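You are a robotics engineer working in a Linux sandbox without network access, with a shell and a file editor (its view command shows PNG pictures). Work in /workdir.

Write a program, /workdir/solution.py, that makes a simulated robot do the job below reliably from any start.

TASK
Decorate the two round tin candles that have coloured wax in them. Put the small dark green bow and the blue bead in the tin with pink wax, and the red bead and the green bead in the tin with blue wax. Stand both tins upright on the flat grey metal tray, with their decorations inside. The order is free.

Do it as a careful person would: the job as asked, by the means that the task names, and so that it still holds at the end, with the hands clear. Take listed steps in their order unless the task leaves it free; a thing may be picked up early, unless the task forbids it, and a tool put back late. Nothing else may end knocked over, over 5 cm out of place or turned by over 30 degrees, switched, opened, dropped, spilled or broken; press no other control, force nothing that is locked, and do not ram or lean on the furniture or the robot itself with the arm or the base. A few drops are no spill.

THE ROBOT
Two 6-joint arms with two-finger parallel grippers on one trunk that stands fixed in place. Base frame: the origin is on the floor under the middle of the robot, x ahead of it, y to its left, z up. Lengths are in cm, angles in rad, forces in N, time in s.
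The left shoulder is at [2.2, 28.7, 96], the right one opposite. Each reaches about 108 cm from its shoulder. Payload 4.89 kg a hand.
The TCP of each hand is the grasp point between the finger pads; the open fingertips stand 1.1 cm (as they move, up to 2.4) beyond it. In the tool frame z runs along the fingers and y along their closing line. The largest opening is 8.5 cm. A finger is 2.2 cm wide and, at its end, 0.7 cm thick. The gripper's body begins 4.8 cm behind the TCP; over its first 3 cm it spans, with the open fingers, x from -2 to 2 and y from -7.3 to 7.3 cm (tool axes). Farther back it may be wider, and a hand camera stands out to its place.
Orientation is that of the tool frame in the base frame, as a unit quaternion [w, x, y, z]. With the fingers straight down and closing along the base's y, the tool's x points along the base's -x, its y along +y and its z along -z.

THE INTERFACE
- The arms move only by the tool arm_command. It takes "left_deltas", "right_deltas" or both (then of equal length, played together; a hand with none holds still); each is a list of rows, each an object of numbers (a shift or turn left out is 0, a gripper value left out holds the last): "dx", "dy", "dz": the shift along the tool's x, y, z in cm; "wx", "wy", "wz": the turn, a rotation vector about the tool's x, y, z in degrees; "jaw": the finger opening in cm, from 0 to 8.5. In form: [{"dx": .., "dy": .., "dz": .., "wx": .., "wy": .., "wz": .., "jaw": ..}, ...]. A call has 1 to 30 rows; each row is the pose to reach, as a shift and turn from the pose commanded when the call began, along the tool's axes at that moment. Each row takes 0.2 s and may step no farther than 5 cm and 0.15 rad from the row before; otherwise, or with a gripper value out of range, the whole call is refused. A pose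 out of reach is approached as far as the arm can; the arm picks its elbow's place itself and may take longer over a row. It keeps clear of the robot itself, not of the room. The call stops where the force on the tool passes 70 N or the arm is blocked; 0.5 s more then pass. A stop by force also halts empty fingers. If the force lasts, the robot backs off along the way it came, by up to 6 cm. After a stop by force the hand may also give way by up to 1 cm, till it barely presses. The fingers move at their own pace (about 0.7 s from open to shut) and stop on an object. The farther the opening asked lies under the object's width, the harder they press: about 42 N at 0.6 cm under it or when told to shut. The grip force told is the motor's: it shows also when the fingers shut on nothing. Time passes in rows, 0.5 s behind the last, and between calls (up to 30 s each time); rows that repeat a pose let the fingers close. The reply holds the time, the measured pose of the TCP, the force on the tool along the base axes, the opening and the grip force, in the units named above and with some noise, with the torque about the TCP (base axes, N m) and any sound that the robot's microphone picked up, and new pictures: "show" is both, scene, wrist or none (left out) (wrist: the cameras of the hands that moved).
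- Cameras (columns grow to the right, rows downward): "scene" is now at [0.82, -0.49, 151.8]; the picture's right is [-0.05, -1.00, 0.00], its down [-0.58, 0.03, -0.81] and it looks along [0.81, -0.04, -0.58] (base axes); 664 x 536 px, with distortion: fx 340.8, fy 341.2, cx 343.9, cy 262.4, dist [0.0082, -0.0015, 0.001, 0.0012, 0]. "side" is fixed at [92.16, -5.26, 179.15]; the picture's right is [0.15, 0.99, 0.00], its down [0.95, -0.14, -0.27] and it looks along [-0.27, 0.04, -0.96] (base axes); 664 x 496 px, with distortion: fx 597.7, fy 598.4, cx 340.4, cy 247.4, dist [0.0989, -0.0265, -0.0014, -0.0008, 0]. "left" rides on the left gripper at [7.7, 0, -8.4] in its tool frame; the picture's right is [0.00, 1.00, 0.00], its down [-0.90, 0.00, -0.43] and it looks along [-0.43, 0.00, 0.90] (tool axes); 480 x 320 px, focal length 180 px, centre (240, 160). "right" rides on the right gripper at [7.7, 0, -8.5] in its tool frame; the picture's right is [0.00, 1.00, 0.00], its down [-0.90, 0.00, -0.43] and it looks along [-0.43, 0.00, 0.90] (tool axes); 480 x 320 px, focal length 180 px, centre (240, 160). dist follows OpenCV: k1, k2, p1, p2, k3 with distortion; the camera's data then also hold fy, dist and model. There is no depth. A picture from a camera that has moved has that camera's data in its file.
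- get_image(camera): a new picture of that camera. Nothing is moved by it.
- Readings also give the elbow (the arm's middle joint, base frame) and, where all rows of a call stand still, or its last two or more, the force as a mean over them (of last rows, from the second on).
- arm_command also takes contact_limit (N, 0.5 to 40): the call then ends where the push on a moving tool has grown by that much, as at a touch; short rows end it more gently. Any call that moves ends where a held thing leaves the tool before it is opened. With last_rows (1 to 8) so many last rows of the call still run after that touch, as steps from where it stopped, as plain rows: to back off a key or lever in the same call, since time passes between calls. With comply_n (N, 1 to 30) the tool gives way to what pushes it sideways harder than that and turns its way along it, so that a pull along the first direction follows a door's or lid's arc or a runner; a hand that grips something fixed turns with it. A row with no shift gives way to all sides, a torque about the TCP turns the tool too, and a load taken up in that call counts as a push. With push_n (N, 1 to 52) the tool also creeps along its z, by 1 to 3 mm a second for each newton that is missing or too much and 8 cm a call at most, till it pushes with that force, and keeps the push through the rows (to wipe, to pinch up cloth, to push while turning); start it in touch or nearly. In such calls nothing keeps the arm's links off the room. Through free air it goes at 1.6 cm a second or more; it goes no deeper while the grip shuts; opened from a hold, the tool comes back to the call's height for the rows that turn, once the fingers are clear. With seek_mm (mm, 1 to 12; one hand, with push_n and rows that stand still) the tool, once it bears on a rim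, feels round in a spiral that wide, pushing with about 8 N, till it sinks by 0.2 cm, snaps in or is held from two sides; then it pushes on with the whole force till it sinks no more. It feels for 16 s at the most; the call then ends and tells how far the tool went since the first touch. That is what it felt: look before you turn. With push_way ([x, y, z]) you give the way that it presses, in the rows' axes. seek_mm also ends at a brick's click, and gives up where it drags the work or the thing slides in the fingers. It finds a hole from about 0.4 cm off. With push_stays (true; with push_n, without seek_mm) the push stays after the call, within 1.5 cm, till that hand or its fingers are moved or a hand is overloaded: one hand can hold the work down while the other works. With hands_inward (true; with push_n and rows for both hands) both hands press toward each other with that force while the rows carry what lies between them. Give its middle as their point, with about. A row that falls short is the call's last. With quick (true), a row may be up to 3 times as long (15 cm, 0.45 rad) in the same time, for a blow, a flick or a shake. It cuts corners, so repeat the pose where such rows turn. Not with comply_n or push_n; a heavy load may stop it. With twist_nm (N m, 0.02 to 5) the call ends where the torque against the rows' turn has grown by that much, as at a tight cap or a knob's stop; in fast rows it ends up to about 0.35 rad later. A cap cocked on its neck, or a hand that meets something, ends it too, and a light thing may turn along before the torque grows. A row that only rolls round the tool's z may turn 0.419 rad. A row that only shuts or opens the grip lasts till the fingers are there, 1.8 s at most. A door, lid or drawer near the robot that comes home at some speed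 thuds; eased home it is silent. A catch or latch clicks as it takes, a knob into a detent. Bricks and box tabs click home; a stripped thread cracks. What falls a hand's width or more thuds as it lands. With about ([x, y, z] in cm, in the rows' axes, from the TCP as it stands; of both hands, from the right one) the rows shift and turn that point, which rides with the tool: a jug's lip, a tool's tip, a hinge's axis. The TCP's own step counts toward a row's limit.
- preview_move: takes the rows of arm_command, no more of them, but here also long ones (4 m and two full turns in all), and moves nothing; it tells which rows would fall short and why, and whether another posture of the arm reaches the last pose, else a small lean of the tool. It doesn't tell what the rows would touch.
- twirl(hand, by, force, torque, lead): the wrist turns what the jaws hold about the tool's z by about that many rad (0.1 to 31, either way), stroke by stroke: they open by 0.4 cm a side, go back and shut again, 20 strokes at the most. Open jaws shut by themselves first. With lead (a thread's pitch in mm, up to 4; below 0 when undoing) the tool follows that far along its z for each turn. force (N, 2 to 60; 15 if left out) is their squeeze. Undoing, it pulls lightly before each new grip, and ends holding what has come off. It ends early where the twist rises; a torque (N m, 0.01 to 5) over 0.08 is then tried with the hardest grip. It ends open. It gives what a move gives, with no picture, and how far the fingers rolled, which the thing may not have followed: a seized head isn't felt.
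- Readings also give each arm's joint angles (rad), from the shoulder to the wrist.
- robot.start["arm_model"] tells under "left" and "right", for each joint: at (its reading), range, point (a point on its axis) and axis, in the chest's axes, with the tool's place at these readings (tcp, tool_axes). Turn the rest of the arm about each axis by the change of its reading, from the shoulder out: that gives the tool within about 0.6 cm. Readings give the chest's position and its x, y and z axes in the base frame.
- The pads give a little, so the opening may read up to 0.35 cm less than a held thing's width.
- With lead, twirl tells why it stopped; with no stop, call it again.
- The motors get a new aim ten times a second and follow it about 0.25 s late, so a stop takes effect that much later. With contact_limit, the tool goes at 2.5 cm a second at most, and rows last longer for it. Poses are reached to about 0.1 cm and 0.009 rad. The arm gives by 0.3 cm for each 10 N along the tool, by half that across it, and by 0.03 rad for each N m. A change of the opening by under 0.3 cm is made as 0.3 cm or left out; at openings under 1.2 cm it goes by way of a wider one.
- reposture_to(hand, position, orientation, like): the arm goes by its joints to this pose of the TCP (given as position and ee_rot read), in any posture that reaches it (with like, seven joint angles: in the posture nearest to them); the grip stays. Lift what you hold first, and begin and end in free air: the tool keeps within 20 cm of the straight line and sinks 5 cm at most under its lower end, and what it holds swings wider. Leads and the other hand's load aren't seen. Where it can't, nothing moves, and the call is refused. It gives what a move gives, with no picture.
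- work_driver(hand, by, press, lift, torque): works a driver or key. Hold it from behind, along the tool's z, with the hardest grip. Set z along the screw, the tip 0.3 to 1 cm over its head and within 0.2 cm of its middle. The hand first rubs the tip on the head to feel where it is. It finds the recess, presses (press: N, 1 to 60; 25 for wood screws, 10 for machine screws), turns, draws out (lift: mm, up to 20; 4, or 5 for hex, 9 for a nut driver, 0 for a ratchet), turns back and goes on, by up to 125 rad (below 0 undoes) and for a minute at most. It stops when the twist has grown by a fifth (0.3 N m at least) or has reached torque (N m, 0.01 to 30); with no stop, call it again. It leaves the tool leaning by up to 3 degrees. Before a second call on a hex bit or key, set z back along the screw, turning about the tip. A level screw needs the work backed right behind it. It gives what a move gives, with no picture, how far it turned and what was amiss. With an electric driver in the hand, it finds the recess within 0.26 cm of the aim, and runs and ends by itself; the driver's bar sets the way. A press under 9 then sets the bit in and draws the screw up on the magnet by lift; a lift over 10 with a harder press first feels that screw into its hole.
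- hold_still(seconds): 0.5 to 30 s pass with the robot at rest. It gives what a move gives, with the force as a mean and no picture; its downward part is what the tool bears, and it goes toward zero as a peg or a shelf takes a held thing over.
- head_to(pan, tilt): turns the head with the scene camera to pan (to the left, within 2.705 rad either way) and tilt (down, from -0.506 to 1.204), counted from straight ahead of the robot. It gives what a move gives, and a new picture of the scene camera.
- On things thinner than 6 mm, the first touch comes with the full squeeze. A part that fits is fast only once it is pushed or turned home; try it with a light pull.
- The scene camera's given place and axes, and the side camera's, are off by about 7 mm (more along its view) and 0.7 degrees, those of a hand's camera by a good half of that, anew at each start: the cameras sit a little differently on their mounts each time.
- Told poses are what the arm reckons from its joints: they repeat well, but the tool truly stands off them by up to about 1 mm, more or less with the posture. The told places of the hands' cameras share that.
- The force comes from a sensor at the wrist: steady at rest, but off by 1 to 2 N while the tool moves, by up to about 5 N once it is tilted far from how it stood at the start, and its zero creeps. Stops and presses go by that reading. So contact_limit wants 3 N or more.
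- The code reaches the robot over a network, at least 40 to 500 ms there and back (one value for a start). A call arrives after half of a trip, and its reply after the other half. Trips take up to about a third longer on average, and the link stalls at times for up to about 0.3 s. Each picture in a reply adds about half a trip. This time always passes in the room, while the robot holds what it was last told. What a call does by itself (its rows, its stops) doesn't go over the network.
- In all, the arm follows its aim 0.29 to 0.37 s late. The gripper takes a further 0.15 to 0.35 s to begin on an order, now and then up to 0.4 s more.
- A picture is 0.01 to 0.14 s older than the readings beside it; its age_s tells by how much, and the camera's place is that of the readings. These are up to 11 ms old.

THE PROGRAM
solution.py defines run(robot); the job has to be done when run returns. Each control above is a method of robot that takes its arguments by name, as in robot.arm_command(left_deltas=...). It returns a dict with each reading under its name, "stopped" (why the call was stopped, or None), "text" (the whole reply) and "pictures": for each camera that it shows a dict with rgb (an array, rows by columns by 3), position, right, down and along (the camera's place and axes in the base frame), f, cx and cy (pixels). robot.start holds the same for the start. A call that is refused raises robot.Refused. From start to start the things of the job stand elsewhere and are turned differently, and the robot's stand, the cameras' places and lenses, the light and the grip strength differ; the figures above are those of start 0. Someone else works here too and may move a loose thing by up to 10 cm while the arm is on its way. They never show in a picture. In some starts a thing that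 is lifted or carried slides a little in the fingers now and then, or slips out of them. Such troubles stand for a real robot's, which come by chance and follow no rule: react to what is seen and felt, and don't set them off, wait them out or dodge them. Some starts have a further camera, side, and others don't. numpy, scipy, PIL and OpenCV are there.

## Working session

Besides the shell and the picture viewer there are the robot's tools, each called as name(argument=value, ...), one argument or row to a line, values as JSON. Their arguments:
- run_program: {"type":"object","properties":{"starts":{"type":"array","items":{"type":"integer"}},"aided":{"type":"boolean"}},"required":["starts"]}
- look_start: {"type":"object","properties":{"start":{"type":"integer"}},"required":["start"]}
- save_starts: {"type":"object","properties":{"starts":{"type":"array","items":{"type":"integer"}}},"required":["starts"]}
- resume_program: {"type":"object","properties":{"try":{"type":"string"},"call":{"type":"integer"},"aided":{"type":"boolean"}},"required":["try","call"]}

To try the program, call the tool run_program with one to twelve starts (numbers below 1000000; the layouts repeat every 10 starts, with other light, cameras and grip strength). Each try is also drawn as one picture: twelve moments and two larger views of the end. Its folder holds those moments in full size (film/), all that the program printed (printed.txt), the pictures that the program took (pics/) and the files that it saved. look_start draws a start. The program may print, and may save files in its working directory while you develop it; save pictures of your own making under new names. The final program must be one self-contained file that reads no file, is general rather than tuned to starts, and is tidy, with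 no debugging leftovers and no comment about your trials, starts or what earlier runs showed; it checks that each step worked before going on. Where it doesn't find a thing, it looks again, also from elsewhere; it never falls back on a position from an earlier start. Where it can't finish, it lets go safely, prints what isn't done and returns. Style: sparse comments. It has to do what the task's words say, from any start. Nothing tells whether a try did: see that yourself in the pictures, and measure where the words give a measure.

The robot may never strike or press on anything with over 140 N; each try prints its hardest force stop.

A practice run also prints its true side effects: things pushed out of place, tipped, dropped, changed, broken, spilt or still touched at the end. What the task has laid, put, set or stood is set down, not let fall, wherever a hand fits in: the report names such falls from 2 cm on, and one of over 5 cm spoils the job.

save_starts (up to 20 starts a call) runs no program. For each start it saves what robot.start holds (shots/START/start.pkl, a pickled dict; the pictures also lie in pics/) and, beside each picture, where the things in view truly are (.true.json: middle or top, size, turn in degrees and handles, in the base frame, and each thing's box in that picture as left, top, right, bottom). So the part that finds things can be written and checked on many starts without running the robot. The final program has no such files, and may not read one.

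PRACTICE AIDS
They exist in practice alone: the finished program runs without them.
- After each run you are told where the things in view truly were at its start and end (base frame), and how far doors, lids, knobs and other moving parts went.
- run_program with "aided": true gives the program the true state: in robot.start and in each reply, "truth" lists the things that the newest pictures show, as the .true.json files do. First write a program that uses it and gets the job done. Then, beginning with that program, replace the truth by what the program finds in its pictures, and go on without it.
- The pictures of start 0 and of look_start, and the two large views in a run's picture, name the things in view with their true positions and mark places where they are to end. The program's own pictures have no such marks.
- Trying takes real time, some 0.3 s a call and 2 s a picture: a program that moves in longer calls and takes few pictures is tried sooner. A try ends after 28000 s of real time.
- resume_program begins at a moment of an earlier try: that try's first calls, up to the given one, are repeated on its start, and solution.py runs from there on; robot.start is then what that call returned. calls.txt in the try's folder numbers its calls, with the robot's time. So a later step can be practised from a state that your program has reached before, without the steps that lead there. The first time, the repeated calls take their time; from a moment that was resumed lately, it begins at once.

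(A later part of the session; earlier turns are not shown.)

View /workdir/v/a.png

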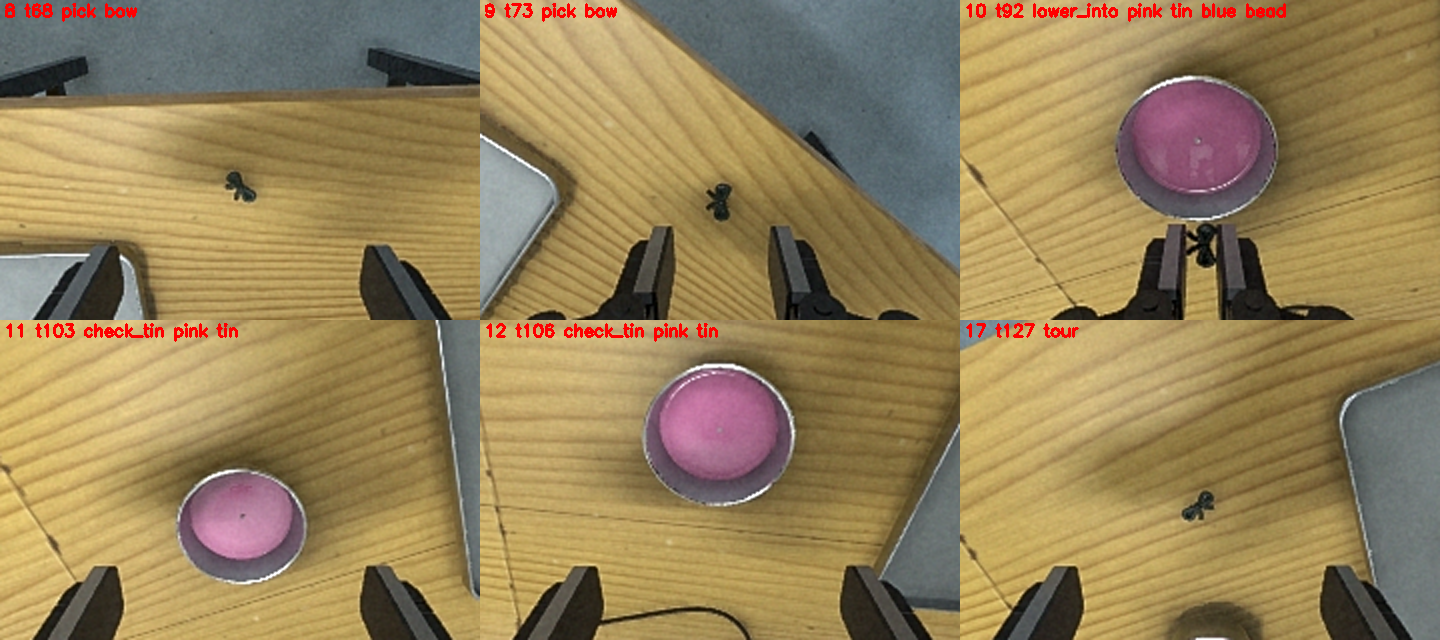

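```bash
cd /workdir && wc -l main.py && sed -n 1,330p main.py
```

```text
894 main.py
"""Put the decorations into the two wax-filled tins and stand the tins on the tray.

Everything is found with the hand cameras. Lengths are in cm, in the base frame.
"""
import itertools
from collections import Counter, namedtuple

import cv2
import numpy as np
from scipy import ndimage
from scipy.spatial.transform import Rotation

BOW = "bow"
DECORATIONS = {"pink tin": (BOW, "blue bead"), "blue tin": ("red bead", "green bead")}
TINS = tuple(DECORATIONS)
WIDTH = {BOW: 1.2, "blue bead": 1.33, "red bead": 1.33, "green bead": 1.15, "pink tin": 5.6, "blue tin": 5.6}
TIN_RADIUS, TIN_HEIGHT, WAX_LEVEL = 2.9, 2.45, 1.3
TRAY_HALF, TRAY_FLOOR, TRAY_HEIGHT = np.array([11.0, 6.5]), 0.4, 1.1
USUAL_TABLE_HEIGHT = 75.0
WOOD_COLOUR = np.array([200, 167, 96]) / 255

PAD_HALF, PAD_THICK, PAD_LENGTH = 1.1, 0.75, 3.75
FULL_JAW = 8.5
SHOULDER_SIDESTEP, ARM_REACH, WRIST_LENGTH, HAND_LENGTH = 13.4, 79.3, 10.0, 24.2
TILTS = np.radians(np.arange(31))
EASY_TILT = np.radians(12)

# Heights above the table: of the TCP for looking, of the pads' lowest corner otherwise.
SURVEY_HEIGHT, LOOK_HEIGHT, CARRY_HEIGHT, TIN_GRIP_HEIGHT = 18.5, 7.5, 3.6, 0.4

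# Places for the left arm; the right one mirrors them.
PARK = (42, 52, 100)
STATIONS = ((66, 33), (83, 30), (83, 10), (66, 11))
WIDE_STATIONS = ((60, 22), (62, 46), (78, 46), (76, 22), (88, 20), (82, 0), (68, 0))
MAX_TRIES = 12

CELL = 0.25
GRID = np.stack(np.meshgrid(np.arange(46, 112, CELL), np.arange(-70, 70, CELL), indexing="ij"), -1)

Sighting = namedtuple("Sighting", "xy yaw score")


class Setback(Exception):
    """A step went wrong and may be tried again."""


class Missing(Exception):
    """Something is not to be found anywhere."""


def unit(angle):
    return np.stack([np.cos(angle), np.sin(angle)], -1)


def distance(a, b):
    return np.linalg.norm(np.asarray(a)[..., :2] - np.asarray(b)[..., :2], axis=-1)


def at_height(xy, z):
    xy = np.asarray(xy, float)
    return np.concatenate([xy, np.full(xy.shape[:-1] + (1,), z)], -1)


def circle(centre, radius, count=32):
    return centre + radius * unit(np.linspace(0, 2 * np.pi, count, endpoint=False))


def lattice(span, count, dims=2):
    return np.stack(np.meshgrid(*[np.linspace(-span, span, count)] * dims), -1).reshape(-1, dims)


def box_distance(points, centre, yaw, half):
    """Signed distance from a turned rectangle, negative inside."""
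    local = np.abs((points - centre) @ np.array([unit(yaw), unit(yaw + np.pi / 2)]).T) - half
    return np.linalg.norm(np.maximum(local, 0), axis=-1) + np.minimum(local.max(-1), 0)


def tip_length(jaw):
    """How far the fingertips stand beyond the TCP."""
    return float(np.interp(jaw, [1.5, 3, 4, 5.6, 6.5, 7.5, 8.5], [2.28, 2.2, 2.11, 1.84, 1.64, 1.32, 0.94]))


class Camera:
    """Geometry of one shot of a hand camera."""

    def __init__(self, shot, mount_error=np.zeros(3)):
        self.tcp, self.tool, self.jaw = shot["tcp"], shot["tool"], shot["jaw"]
        self.eye = shot["position"] + self.tool @ mount_error
        self.axes = np.array([shot["right"], shot["down"], shot["along"]])
        self.focal, self.centre = shot["f"], np.array([shot["cx"], shot["cy"]]) - 0.5

    def pixel(self, points):
        local = (points - self.eye) @ self.axes.T
        return self.centre + self.focal * local[..., :2] / np.maximum(local[..., 2:], 1e-3)

    def tool_pixel(self, points):
        return self.pixel(self.tcp + np.asarray(points) @ self.tool.T)

    def ground(self, pixels, z):
        rays = at_height((pixels - self.centre) / self.focal, 1.0) @ self.axes
        return (self.eye + rays * (z - self.eye[2]) / np.minimum(rays[..., 2:], -1e-3))[..., :2]


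def sample(layer, pixels):
    return ndimage.map_coordinates(layer, [pixels[..., 1], pixels[..., 0]], order=1, output=np.float32)


def find_mount_error(shots):
    """How far a hand camera sits from its told place, from the outline of the open finger pads."""
    red = np.max([shot["rgb"][..., 0] for shot in shots], 0).astype(np.float32)
    red = cv2.GaussianBlur(np.clip(red, 70, 170), (0, 0), 0.8)
    camera = Camera(shots[0])
    x, inner, tip = PAD_HALF - 0.12, FULL_JAW / 2, 1.05
    outer = inner + PAD_THICK
    outline = np.array([[x, outer, tip - 1], [x, outer, tip], [x, inner, tip], [-x, inner, tip], [-x, inner, tip - 2]])
    points, normals = [], []
    for side in (1, -1):
        corners = outline * [1, side, 1]
        for a, b in zip(corners, corners[1:]):
            du, dv = camera.tool_pixel(b) - camera.tool_pixel(a)
            points += list(np.linspace(a, b, 10)[1:-1])
            normals += [side * np.array([-dv, du]) / np.hypot(du, dv)] * 8
    error = np.zeros(3)
    for span, count in ((1.4, 29), (0.12, 13)):
        trials = error + lattice(span, count, 3)
        pixels = camera.tool_pixel(np.array(points) - trials[:, None])
        error = trials[(sample(red, pixels + normals) - sample(red, pixels - normals)).mean(1).argmax()]
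    return error


class Picture(Camera):
    """A shot, colour-balanced on the table's wood and sorted into colours."""

    def __init__(self, shot, mount_error, table):
        super().__init__(shot, mount_error)
        self.table = table
        rgb = shot["rgb"].astype(np.float32) / 255
        hue, sat, val = cv2.split(cv2.cvtColor(rgb, cv2.COLOR_RGB2HSV))
        wood = (abs(hue - 42) < 16) & (sat > 0.3) & (val > 0.3)
        if wood.sum() > 1000:
            rgb = rgb * (WOOD_COLOUR / np.median(rgb[wood], 0)).astype(np.float32)
        self.rgb = cv2.GaussianBlur(rgb, (0, 0), 0.7)
        hue, sat, val = cv2.split(cv2.cvtColor(self.rgb, cv2.COLOR_RGB2HSV))
        self.shade = val / self.surroundings(val)
        self.wood = (abs(hue - 41) < 13) & (sat > np.maximum(0.25, 0.76 * self.surroundings(sat))) & (self.shade > 0.6)
        self.unhidden = self.unhidden_mask(shot["load"])
        red = ((hue < 15) | (hue > 350)) & (sat > 0.52)
        blue = (abs(hue - 218) < 28) & (sat > 0.22) & (val > 0.25)
        self.colours = {
            "red bead": red,
            "blue bead": blue & (abs(hue - 219) < 13) & (val > 0.3),
            "green bead": (hue > 55) & (hue < 115) & (sat > 0.24) & (val > 0.3) & (val < 0.8) & (self.shade > 0.5),
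            BOW: (self.shade < 0.58) & (val < 0.45) & ~red & ~blue,
            "pink tin": (abs(hue - 330) < 22) & (sat > 0.2) & (val > 0.35),
            "blue tin": blue & (val > 0.33),
        }
        self.glare = (val > 0.85) & (sat < 0.25)
        self.tinted = sat > 0.25

    @staticmethod
    def surroundings(layer):
        return np.maximum(cv2.medianBlur(np.clip(layer * 200, 0, 255).astype(np.uint8), 45), 1) / np.float32(200)

    def unhidden_mask(self, load):
        tip, inner = tip_length(self.jaw), self.jaw / 2
        root = tip - PAD_LENGTH
        parts = []
        for side in (1, -1):
            parts.append(((-1.2, 1.2), (side * (inner - 0.05), side * (inner + 0.85)), (tip + 0.05, root)))
            parts.append(((-1.4, 1.4), (side * (inner + 0.7), side * (inner + 1.5)), (tip - 1.0, root)))
        if load:
            half = WIDTH[load] / 2 + 0.6
            parts.append(((-half, half), (-inner, inner), (tip + 0.4 * half, tip - 2.6)))
        mask = np.ones(self.shade.shape, np.uint8)
        for part in parts:
            corners = self.tool_pixel(list(itertools.product(*part)))
            cv2.fillConvexPoly(mask, cv2.convexHull(np.round(corners).astype(np.int32)), 0)
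        mask[int(self.tool_pixel([PAD_HALF, 0, root])[1]):] = 0
        return mask > 0

    def read(self, layer, xy, height):
        return sample(layer, self.pixel(at_height(xy, self.table + height)))

    def sees(self, xy, height):
        drop = self.eye[2] - self.table
        return (self.read(self.unhidden, xy, height) > 0.99) & (distance(xy, self.eye) < 2.2 * drop)

    def blobs(self, name, height):
        """Patches of a thing's colour, each as points on a level plane."""
        labels, _ = ndimage.label(self.colours[name] & self.unhidden)
        for label, box in enumerate(ndimage.find_objects(labels), 1):
            rows, cols = np.nonzero(labels[box] == label)
            if 8 <= len(rows) <= 9000:
                pixels = np.stack([cols + box[1].start, rows + box[0].start], -1)
                points = self.ground(pixels, self.table + height)
                if self.sees(points.mean(0)[None], height)[0]:
                    yield points

    def bow_misfit(self, points, level, short, long):
        shade = self.read(self.shade, points, level)
        core = points[shade <= np.percentile(shade, 25)]
        bluish = self.read(self.rgb[..., 2] - self.rgb[..., 1], core, level).mean() > -0.008
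        return max(np.hypot(np.log(long / 2.0) / 0.35, np.log(short / 0.9) / 0.65), shade.min() / 0.45, 2 * bluish)

    def find_decoration(self, name, tray):
        """The likeliest sighting of a bead or the bow lying on the table or the tray."""
        found = []
        height = 0.15 if name == BOW else WIDTH[name] / 2
        drop = self.eye[2] - self.table
        for points in self.blobs(name, height):
            on_tray = lies_on(tray, points.mean(0), 1.0)
            level = height + TRAY_FLOOR * on_tray
            points = points + (self.eye[:2] - points) * (level - height) / (drop - height)
            xy = points.mean(0)
            spread, axes = np.linalg.eigh(np.cov(points.T))
            short, long = 4 * np.sqrt(np.maximum(spread, 1e-6))
            steepness = drop / np.hypot(drop, distance(xy, self.eye))
            if name == BOW:
                misfit = self.bow_misfit(points, level, short, long)
            else:
                misfit = np.linalg.norm(np.log(np.array([short, long * steepness]) / (0.85 * WIDTH[name]))) / 0.75
            ring = circle(xy, long / 2 + 0.5)
            ring = ring[self.sees(ring, level)]
            if misfit > 1 or len(ring) < 20 or self.read(self.colours[name], ring, level).mean() > 0.12:
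                continue
            if on_tray:
                clear = (self.read(self.shade, ring, level) > 0.7) & (self.read(self.tinted, ring, level) < 0.5)
            else:
                clear = self.read(self.wood, ring, level)
            if clear.mean() > (0.7 if name == BOW else 0.5):
                score = (1.2 - misfit) * clear.mean() ** 3 * len(ring) * steepness / drop
                found.append(Sighting(xy, np.arctan2(axes[1, 1], axes[0, 1]), score))
        return max(found, key=lambda s: s.score, default=None)

    def fit_rim(self, xy, height):
        """Centre and contrast of the tin's rim that fits best near xy."""
        spokes = circle(0, 1, 48)
        gap = max(0.18, 2 * np.linalg.norm(at_height(xy, self.table + height) - self.eye) / self.focal)
        for span, count in ((2.1, 29), (0.2, 11)):
            centres = (xy + lattice(span, count))[:, None]
            inner, rim, outer = (
                np.stack([self.read(self.rgb[..., c], centres + spokes * r, height) for c in range(3)], -1)
                for r in (TIN_RADIUS - gap, TIN_RADIUS, TIN_RADIUS + gap))
            steps = [np.linalg.norm(rim - side, axis=-1) / (rim.mean(-1) + side.mean(-1) + 0.1) for side in (inner, outer)]
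            contrast = sum(step / (step + 0.15) for step in steps) / 2
            seen = self.sees(centres + spokes * (TIN_RADIUS + gap), height)
            scores = (contrast * seen).sum(1) / np.maximum(seen.sum(1), 0.6 * len(spokes))
            xy = centres[scores.argmax(), 0]
        return xy, scores.max()

    def wax_surface(self, xy, floor):
        """Points of a tin's wax that this picture shows through the rim."""
        points = xy + lattice(2.3, 47)
        through = self.ground(self.pixel(at_height(points, self.table + floor + WAX_LEVEL)), self.table + floor + TIN_HEIGHT)
        inside = (distance(points, xy) < 2.3) & (distance(through, xy) < TIN_RADIUS - 0.3)
        return points[inside & self.sees(points, floor + WAX_LEVEL)]

    def tin_near(self, name, guess, tray, least_colour):
        """A sighting of that tin standing upright near guess, or None. Glare may hide its wax's colour."""
        floor = TRAY_FLOOR * lies_on(tray, guess)
        xy, contrast = self.fit_rim(guess, floor + TIN_HEIGHT)
        wax = self.wax_surface(xy, floor)
        ring = circle(xy, TIN_RADIUS + 0.8)
        ring = ring[self.sees(ring, floor + TIN_HEIGHT)]
        if contrast < 0.33 or len(wax) < 400 or len(ring) < 14:
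            return None
        coloured = self.read(self.colours[name], wax, floor + WAX_LEVEL).mean()
        shiny = self.read(self.glare, wax, floor + WAX_LEVEL).mean()
        bare = self.read(self.wood, ring, floor + TIN_HEIGHT).mean()
        if coloured < least_colour or coloured + shiny < 0.45 or (bare < 0.3 and not floor):
            return None
        return Sighting(xy, 0.0, contrast * len(ring) / np.linalg.norm(at_height(xy, self.table) - self.eye))

    def find_tin(self, name, tray):
        found = []
        for points in self.blobs(name, (WAX_LEVEL + TIN_HEIGHT) / 2):
            extent = np.ptp(points, axis=0)
            if 2.2 < extent.max() < 7.5 and extent.min() > 1.0:
                found.append(self.tin_near(name, points.mean(0), tray, least_colour=0.15))
        return max(filter(None, found), key=lambda s: s.score, default=None)

    def find(self, name, tray):
        return self.find_tin(name, tray) if name in TINS else self.find_decoration(name, tray)

    def find_in_wax(self, name, tin_xy, floor):
        """Where a decoration stands out of a tin's wax, or None."""
        wax = self.wax_surface(tin_xy, floor)
        points = wax[self.read(self.colours[name], wax, floor + WAX_LEVEL) > 0.5]
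        return points.mean(0) if len(points) >= 20 else None


def lies_on(tray, xy, margin=0.0):
    return tray is not None and bool(box_distance(xy, tray.xy, tray.yaw, TRAY_HALF) < -margin)


class TableMap:
    """Where bare table was last seen, on GRID."""

    def __init__(self):
        self.bare = np.zeros(GRID.shape[:2], np.float32)
        self.known = np.zeros(GRID.shape[:2], bool)

    def add(self, picture):
        near = distance(GRID, picture.eye) < 1.3 * (picture.eye[2] - picture.table)
        fresh = picture.sees(GRID, TRAY_HEIGHT) & (near | ~self.known)
        self.bare[fresh] = picture.read(picture.wood, GRID[fresh], TRAY_HEIGHT)
        self.known |= fresh

    def occupied(self):
        return ndimage.binary_opening(self.bare < 0.5, np.ones((2, 2))) | ~self.known

    def is_table(self, xy, tray):
        return lies_on(tray, xy) or self.bare[distance(GRID, xy) < 3].mean() > 0.6

    def tray_has_moved(self, picture, tray):
        """Whether the picture shows wood and tray in other places than the map has them."""
        edge = box_distance(GRID, tray.xy, tray.yaw, TRAY_HALF)
        cells = np.where(self.bare > 0.5, (edge > 1.2) & (edge < 3), edge < -0.7) & picture.sees(GRID, TRAY_HEIGHT)
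        changed = (picture.read(picture.wood, GRID[cells], TRAY_HEIGHT) > 0.5) != (edge[cells] > 0)
        return changed.sum() * CELL ** 2 > 10

    def find_tray(self):
        """The tray-sized rectangle that holds no wood and is best framed by it."""
        reach = int(14.5 / CELL)
        window = np.stack(np.meshgrid(*[np.arange(-reach, reach + 1) * CELL] * 2, indexing="ij"), -1)
        filled = np.maximum(self.bare, ~self.known).astype(np.float32)
        best = Sighting(None, 0.0, -np.inf)
        for yaw in np.radians(np.arange(0, 180, 2)):
            edge = box_distance(window, 0, yaw, TRAY_HALF - 1) - 1
            frame, border, body = (edge > 0) & (edge < 0.9), (edge < 0) & (edge > -0.9), edge < -0.9
```

```bash
cd /workdir && sed -n 330,700p main.py
```

```text
            frame, border, body = (edge > 0) & (edge < 0.9), (edge < 0) & (edge > -0.9), edge < -0.9
            score = sum(weight * cv2.filter2D(layer, -1, (part / part.sum()).astype(np.float32), borderType=cv2.BORDER_CONSTANT)
                        for layer, part, weight in ((self.bare, frame, 1), (filled, border, -1), (filled, body, -2)))
            cell = np.unravel_index(score.argmax(), score.shape)
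            if score[cell] > best.score:
                best = Sighting(GRID[cell], yaw, score[cell])
        return best if best.score > 0.45 else None


class Arm:
    """One arm. Its fingers point down, lean by tilt toward yaw, and close on a level line."""

    def __init__(self, robot, side):
        self.robot, self.side = robot, side
        self.sign = 1 if side == "left" else -1
        self.base = np.add(robot.start["chest position"], robot.start["arm_model"][side]["point"][0])
        self.mount_error = np.zeros(3)
        self.load = None
        self.asked_jaw = FULL_JAW
        self.note(robot.start)

    def note(self, reply):
        w, x, y, z = reply[f"{self.side}_ee_rot"]
        self.tool = Rotation.from_quat([x, y, z, w]).as_matrix()
        self.tcp = np.array(reply[f"{self.side}_position"])
        self.yaw, self.tilt = np.arctan2(-self.tool[0, 1], self.tool[1, 1]), np.arcsin(-self.tool[2, 0])
        self.jaw = reply[f"{self.side}_width"]

    def heading(self, xy):
        """The direction in which the arm stretches out to get there."""
        offset = xy - self.base[:2]
        sidestep = np.arcsin(SHOULDER_SIDESTEP / distance(xy, self.base))
        return np.arctan2(offset[..., 1], offset[..., 0]) + self.sign * sidestep

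    def reaches(self, xy, tilt, yaw=None):
        yaw = self.heading(xy) if yaw is None else yaw
        wrist = xy - HAND_LENGTH * np.sin(tilt) * unit(yaw)
        pitch = np.arctan(np.tan(tilt) * np.cos(yaw - self.heading(wrist)))
        out = np.sqrt(distance(wrist, self.base) ** 2 - SHOULDER_SIDESTEP ** 2) - WRIST_LENGTH * np.cos(pitch)
        up = USUAL_TABLE_HEIGHT + LOOK_HEIGHT + HAND_LENGTH * np.cos(tilt) - WRIST_LENGTH * np.sin(pitch) - self.base[2]
        return (np.hypot(out, up) < ARM_REACH) & (self.sign * xy[..., 1] > -22)

    def least_tilt(self, xy, yaw=None):
        return next((tilt for tilt in TILTS if self.reaches(xy, tilt, yaw)), np.inf)

    def holds(self):
        return self.jaw > self.asked_jaw + 0.3

    def command(self, rows, **options):
        reply = self.robot.arm_command(**{f"{self.side}_deltas": rows}, **options)
        self.note(reply)
        if self.load and not self.holds():
            raise Setback(f"the {self.load} slipped out of the fingers")
        return reply["stopped"]

    def grip(self, jaw):
        self.asked_jaw = jaw
        if abs(jaw - self.jaw) > 0.2:
            self.command([{"jaw": float(jaw)}] * 3)

    def pose(self):
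        return np.r_[self.tcp, self.yaw, self.tilt]

    def glide(self, goal, step, guard=None):
        """Ease along a straight line to goal (x, y, z, yaw, tilt). Returns why it stopped short, or None."""
        start = self.pose()
        way = goal - start
        if not np.isfinite(way).all():
            raise Setback("it is out of reach")
        count = 1 + int(1.5 * max(np.linalg.norm(way[:3]) / step, np.linalg.norm(way[3:]) / 0.13))
        if count > 30:
            return self.glide(start + way / 2, step, guard) or self.glide(goal, step, guard)
        rows = []
        for share in np.arange(1, count + 1) / count:
            *position, yaw, tilt = start + way * share ** 2 * (3 - 2 * share)
            turn = Rotation.from_matrix(self.tool.T) * Rotation.from_euler("ZY", [yaw, np.pi - tilt])
            delta = np.r_[self.tool.T @ (position - self.tcp), np.degrees(turn.as_rotvec())]
            rows.append(dict(zip(("dx", "dy", "dz", "wx", "wy", "wz"), delta.tolist())))
        stopped = self.command(rows, **({"contact_limit": guard} if guard else {}))
        if not stopped and np.linalg.norm(self.tcp - goal[:3]) > 1.0:
            raise Setback("the arm fell short")
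        return stopped

    def move(self, goal, step=4.5, guard=None):
        stopped = self.glide(np.asarray(goal, float), step, guard)
        if stopped:
            raise Setback(f"the move was stopped: {stopped}")

    def travel(self, goal, step=4.5):
        """Move to goal, feeling for obstacles over the last stretch."""
        length = distance(goal, self.tcp)
        if length > 10:
            self.move(goal + (self.pose() - goal) * 7 / length, step)
        self.move(goal, min(step, 1.5), guard=10)

    def rise(self, by):
        self.move(self.pose() + [0, 0, by, 0, 0], step=1.2)

    def lower(self, goal, overshoot):
        """Go straight down to goal and a little past it, till something is touched. Returns whether it was."""
        if self.glide(goal + [0, 0, 0.7, 0, 0], step=0.6, guard=4):
            return True
        return bool(self.glide(goal - [0, 0, overshoot, 0, 0], step=0.12, guard=3))

    def park(self):
        self.move([PARK[0], self.sign * PARK[1], PARK[2], 0, 0])

    def shoot(self):
        picture = self.robot.get_image(camera=self.side)["pictures"][self.side]
        return dict(picture, tcp=self.tcp, tool=self.tool, jaw=self.jaw, load=self.load)


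class Job:
    """One arm works at a time, while the other is parked."""

    def __init__(self, robot):
        self.errors = (Setback, robot.Refused)
        self.arms = [Arm(robot, "left"), Arm(robot, "right")]
        self.table = USUAL_TABLE_HEIGHT
        self.map = TableMap()
        self.tray = None
        self.sightings = {name: [] for name in WIDTH}
        self.searches = Counter()
        self.tried_yaws = {name: [] for name in WIDTH}
        self.handled = set()
        self.done = set()

    # Looking

    def use(self, arm):
        if arm is not self.arm:
            self.withdraw()
            self.arm.park()
            self.arm = arm

    def withdraw(self):
        arm = self.arm
        if arm.tcp[2] < self.table + SURVEY_HEIGHT - 1:
            nearer = arm.tcp[:2] - 6 * unit(arm.heading(arm.tcp[:2]))
            arm.move([*nearer, self.table + SURVEY_HEIGHT, arm.yaw, arm.tilt])

    def picture(self):
        return Picture(self.arm.shoot(), self.arm.mount_error, self.table)

    def tour(self, stations):
        arm, shots = self.arm, []
        arm.grip(FULL_JAW)
        self.withdraw()
        for x, y in stations:
            arm.move([x, arm.sign * y, self.table + SURVEY_HEIGHT, 0, 0])
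            shots.append(arm.shoot())
        return shots

    def digest(self, shots):
        pictures = [Picture(shot, self.arm.mount_error, self.table) for shot in shots]
        for picture in pictures:
            self.map.add(picture)
        self.tray = self.map.find_tray()
        for picture in pictures:
            self.note_sightings(picture)

    def note_sightings(self, picture):
        for name in (*TINS, *(name for name in WIDTH if name not in TINS and name not in self.done)):
            found = name != self.arm.load and picture.find(name, self.tray)
            if found and (name in TINS or not any(self.is_near(tin, found.xy, TIN_RADIUS + 0.2) for tin in TINS)):
                faded = [s._replace(score=0.6 * s.score) for s in self.sightings[name]]
                self.sightings[name] = faded + [found]

    def best(self, name):
        seen = self.sightings[name]
        return max(seen, key=lambda s: s.score + sum(o.score for o in seen if distance(o.xy, s.xy) < 2), default=None)

    def is_near(self, name, xy, radius):
        return bool(self.sightings[name]) and distance(self.best(name).xy, xy) < radius

    def search(self, name):
        """Look the table over again, each time with another arm or from other places."""
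        count = self.searches[name]
        if count >= 6:
            raise Missing(f"the {name} is nowhere to be seen")
        self.searches[name] += 1
        if count % 2:
            self.use(next(arm for arm in self.arms if arm is not self.arm))
        self.digest(self.tour(WIDE_STATIONS if count in (2, 3) else STATIONS))

    def whereabouts(self, name):
        while not self.sightings[name]:
            self.search(name)
        return self.best(name).xy

    def find_tray(self):
        while not self.tray:
            self.search("tray")
        self.searches["tray"] = 0
        return self.tray

    def recognise(self, name, xy, picture):
        """Take in a close picture of xy. Returns the thing's sighting if it is there."""
        self.map.add(picture)
        self.sightings[name] = [s for s in self.sightings[name] if distance(s.xy, xy) > 3]
        self.note_sightings(picture)
        here = [s for s in self.sightings[name] if distance(s.xy, xy) <= 3]
        if name in TINS and not here and not picture.find_tin(name, self.tray):
            here = list(filter(None, [picture.tin_near(name, xy, self.tray, least_colour=0)]))
        if here:
            self.sightings[name] = here
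            self.searches[name] = 0
            return here[0]
        return None

    def close_views(self, xy):
        """Pictures of a place from close by, first from above it and then from beyond it."""
        arm = self.arm
        arm.grip(FULL_JAW)
        for beyond, turn in ((0, 0), (3.5, 0.5 * arm.sign)):
            yaw = arm.heading(xy) + turn
            station = xy + beyond * unit(yaw)
            if arm.least_tilt(station, yaw) < np.inf:
                arm.travel(np.r_[station, self.table + LOOK_HEIGHT, yaw, arm.least_tilt(station, yaw)])
                yield self.picture()

    def look_at(self, name, xy):
        for picture in self.close_views(xy):
            found = self.recognise(name, xy, picture)
            if found:
                return found
        self.sightings[name] = [s for s in self.sightings[name] if distance(s.xy, xy) > 3]
        raise Setback(f"the {name} is not where it was expected")

    # Choosing arms, places and grips

    def arm_for(self, *places):
        """An arm that reaches every place easily, or at least no worse than the other; None if there is none."""
        tilts = np.array([[arm.least_tilt(xy) for xy in places] for arm in self.arms])
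        able = (tilts <= np.maximum(EASY_TILT, tilts.min(0))).all(1)
        ranks = [(tilts[i].sum(), arm is not self.arm, i) for i, arm in enumerate(self.arms) if able[i]]
        return self.arms[min(ranks)[-1]] if ranks else None

    def obstacles(self, but=None):
        """The cells of GRID that something stands on."""
        taken = self.map.occupied()
        for name in WIDTH:
            if name != but and self.sightings[name]:
                taken |= distance(GRID, self.best(name).xy) < WIDTH[name] / 2 + 0.2
        return taken

    def free_spot(self, allowed, near):
        room = ndimage.distance_transform_edt(~self.obstacles(), CELL)
        merit = np.where(allowed, np.minimum(room, 7.5) - 0.08 * distance(GRID, near), -np.inf)
        cell = np.unravel_index(merit.argmax(), merit.shape)
        if room[cell] < 4 or not allowed[cell]:
            raise Setback("there is no free place on the table")
        return GRID[cell]

    def tray_spot(self, tin, source):
        tray = self.find_tray()
        along = np.arange(-6.8, 6.9, 0.4)
        spots = tray.xy + along[:, None] * unit(tray.yaw)
        cost = abs(abs(along) - 4.8) - 0.05 * distance(spots, source)
        for other in TINS:
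            if other != tin and self.sightings[other]:
                cost += 3 * np.maximum(0, 9 - distance(spots, self.best(other).xy))
        return spots[cost.argmin()]

    def floor_at(self, xy):
        return TRAY_FLOOR * lies_on(self.tray, xy)

    def over(self, xy, height, yaw, tilt, jaw, depth=0.7):
        """The pose with the pads' lowest corner at height, and the point depth beyond the TCP over xy."""
        z = self.table + height + tip_length(jaw) * np.cos(tilt) + PAD_HALF * np.sin(tilt)
        return np.r_[xy - depth * np.sin(tilt) * unit(yaw), z, yaw, tilt]

    def choose_grip(self, name, thing, opening, least_tilt):
        """Yaw and tilt for a grip that keeps the fingers off the neighbours and the hand nearly upright."""
        arm, span = self.arm, distance(GRID, thing.xy)
        near = self.obstacles(but=name) & (span < 9) & (span > WIDTH[name] / 2 + 0.9)
        if self.tray:
            near &= box_distance(GRID, self.tray.xy, self.tray.yaw, TRAY_HALF) > -1
        options = []
        for turn in np.radians(np.arange(-80, 81, 5)):
            yaw = arm.heading(thing.xy) + turn
            tilt = max(arm.least_tilt(thing.xy, yaw), least_tilt)
            room = box_distance(GRID[near], thing.xy, yaw, np.array([1.35, opening / 2 + 1.35])).min(initial=1.0)
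            cost = 0.5 * abs(turn) + 4 * tilt + 3 * (1 - room)
            cost += sum(1.5 * np.exp(-((yaw - tried) / 0.35) ** 2) for tried in self.tried_yaws[name])
            if name == BOW:
                skew = abs((yaw - thing.yaw + np.pi / 2) % np.pi - np.pi / 2)
                cost += 4 * min(skew, np.pi / 2 - skew + 0.4)
            options.append((cost, yaw, tilt))
        return min(options)[1:]

    # Handling

    def feel_table(self):
        arm = self.arm
        xy = self.free_spot(arm.reaches(GRID, 0) & (GRID[..., 0] > 68), arm.tcp)
        arm.grip(3.2)
        arm.move(self.over(xy, 5, arm.heading(xy), 0, arm.jaw))
        if not arm.glide(self.over(xy, -5, arm.heading(xy), 0, arm.jaw), step=0.25, guard=3):
            raise Setback("the table is not where it seems to be")
        self.table = arm.tcp[2] - tip_length(arm.jaw)
        arm.rise(LOOK_HEIGHT)

    def pick(self, name, least_tilt=0.0):
        arm = self.arm
        thing = self.look_at(name, self.best(name).xy)
        opening = WIDTH[name] + (2.4 if name == BOW else 2.0 if name in TINS else 1.7)
        yaw, tilt = self.choose_grip(name, thing, opening, least_tilt)
        self.tried_yaws[name].append(yaw)
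        arm.grip(opening)
        arm.travel(self.over(thing.xy, CARRY_HEIGHT, yaw, tilt, WIDTH[name]))
        again = self.recognise(name, thing.xy, self.picture())
        if not again or distance(again.xy, thing.xy) > 1:
            raise Setback(f"the {name} has moved")
        xy, floor = again.xy, self.floor_at(again.xy)
        arm.move(self.over(xy, CARRY_HEIGHT, yaw, tilt, WIDTH[name]))
        if name in TINS:
            arm.move(self.over(xy, floor + TIN_GRIP_HEIGHT, yaw, tilt, WIDTH[name]), step=0.6, guard=4)
        else:
            ground = self.over(xy, floor, yaw, tilt, arm.jaw)
            if not arm.lower(ground, overshoot=0.5) or arm.tcp[2] > ground[2] + 0.3:
                raise Setback(f"the fingers did not get down beside the {name}")
            grasp = np.r_[ground[:2], arm.tcp[2] + tip_length(WIDTH[name]) - tip_length(arm.jaw) + 0.07, yaw, tilt]
            arm.move(grasp)
            arm.move(grasp)
        arm.grip(WIDTH[name] - 1 if name in TINS else 0)
        if not arm.holds():
            arm.grip(opening)
            raise Setback(f"the fingers missed the {name}")
        arm.load = name
        self.handled.add(name)
        self.sightings[name], self.tried_yaws[name] = [], []
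        self.lift()

    def lift(self):
        arm = self.arm
        arm.rise(self.over(arm.tcp[:2], CARRY_HEIGHT, arm.yaw, arm.tilt, arm.jaw)[2] - arm.tcp[2])

    def detour(self, xy, tilt, target):
        """A point to pass by, if the straight way to xy leads over a tin."""
        arm = self.arm
        start, berth = arm.tcp[:2], TIN_RADIUS + WIDTH[arm.load] / 2 + 1.5
        length = distance(start, xy)
        ahead = (xy - start) / max(length, 1e-6)
        across = np.array([-ahead[1], ahead[0]])
        for tin in TINS:
            if tin == target or not self.sightings[tin]:
                continue
            centre = self.best(tin).xy
            if 0 < (centre - start) @ ahead < length and abs((centre - start) @ across) < berth:
                points = [centre + side * 1.4 * berth * across for side in (1, -1)]
                points = [p for p in points if arm.reaches(p, tilt) and self.map.is_table(p, self.tray)]
                return min(points, key=lambda p: distance(p, start) + distance(p, xy), default=None)
        return None

    def carry(self, xy, tilt, target=None):
        """Carry the load low over the table. A tin stays upright as long as the tilt stays."""
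        arm = self.arm
        waypoint = self.detour(xy, max(tilt, arm.tilt), target)
        if waypoint is not None:
            arm.move(self.over(waypoint, CARRY_HEIGHT, arm.heading(waypoint), max(tilt, arm.tilt), arm.jaw), step=3)
        arm.travel(self.over(xy, CARRY_HEIGHT, arm.heading(xy), tilt, arm.jaw), step=3)

    def let_go(self, by):
        arm = self.arm
        arm.load = None
        arm.grip(arm.jaw + by)
        arm.rise(self.table + LOOK_HEIGHT - arm.tcp[2])

    def set_down(self, xy, tolerance=np.inf):
```

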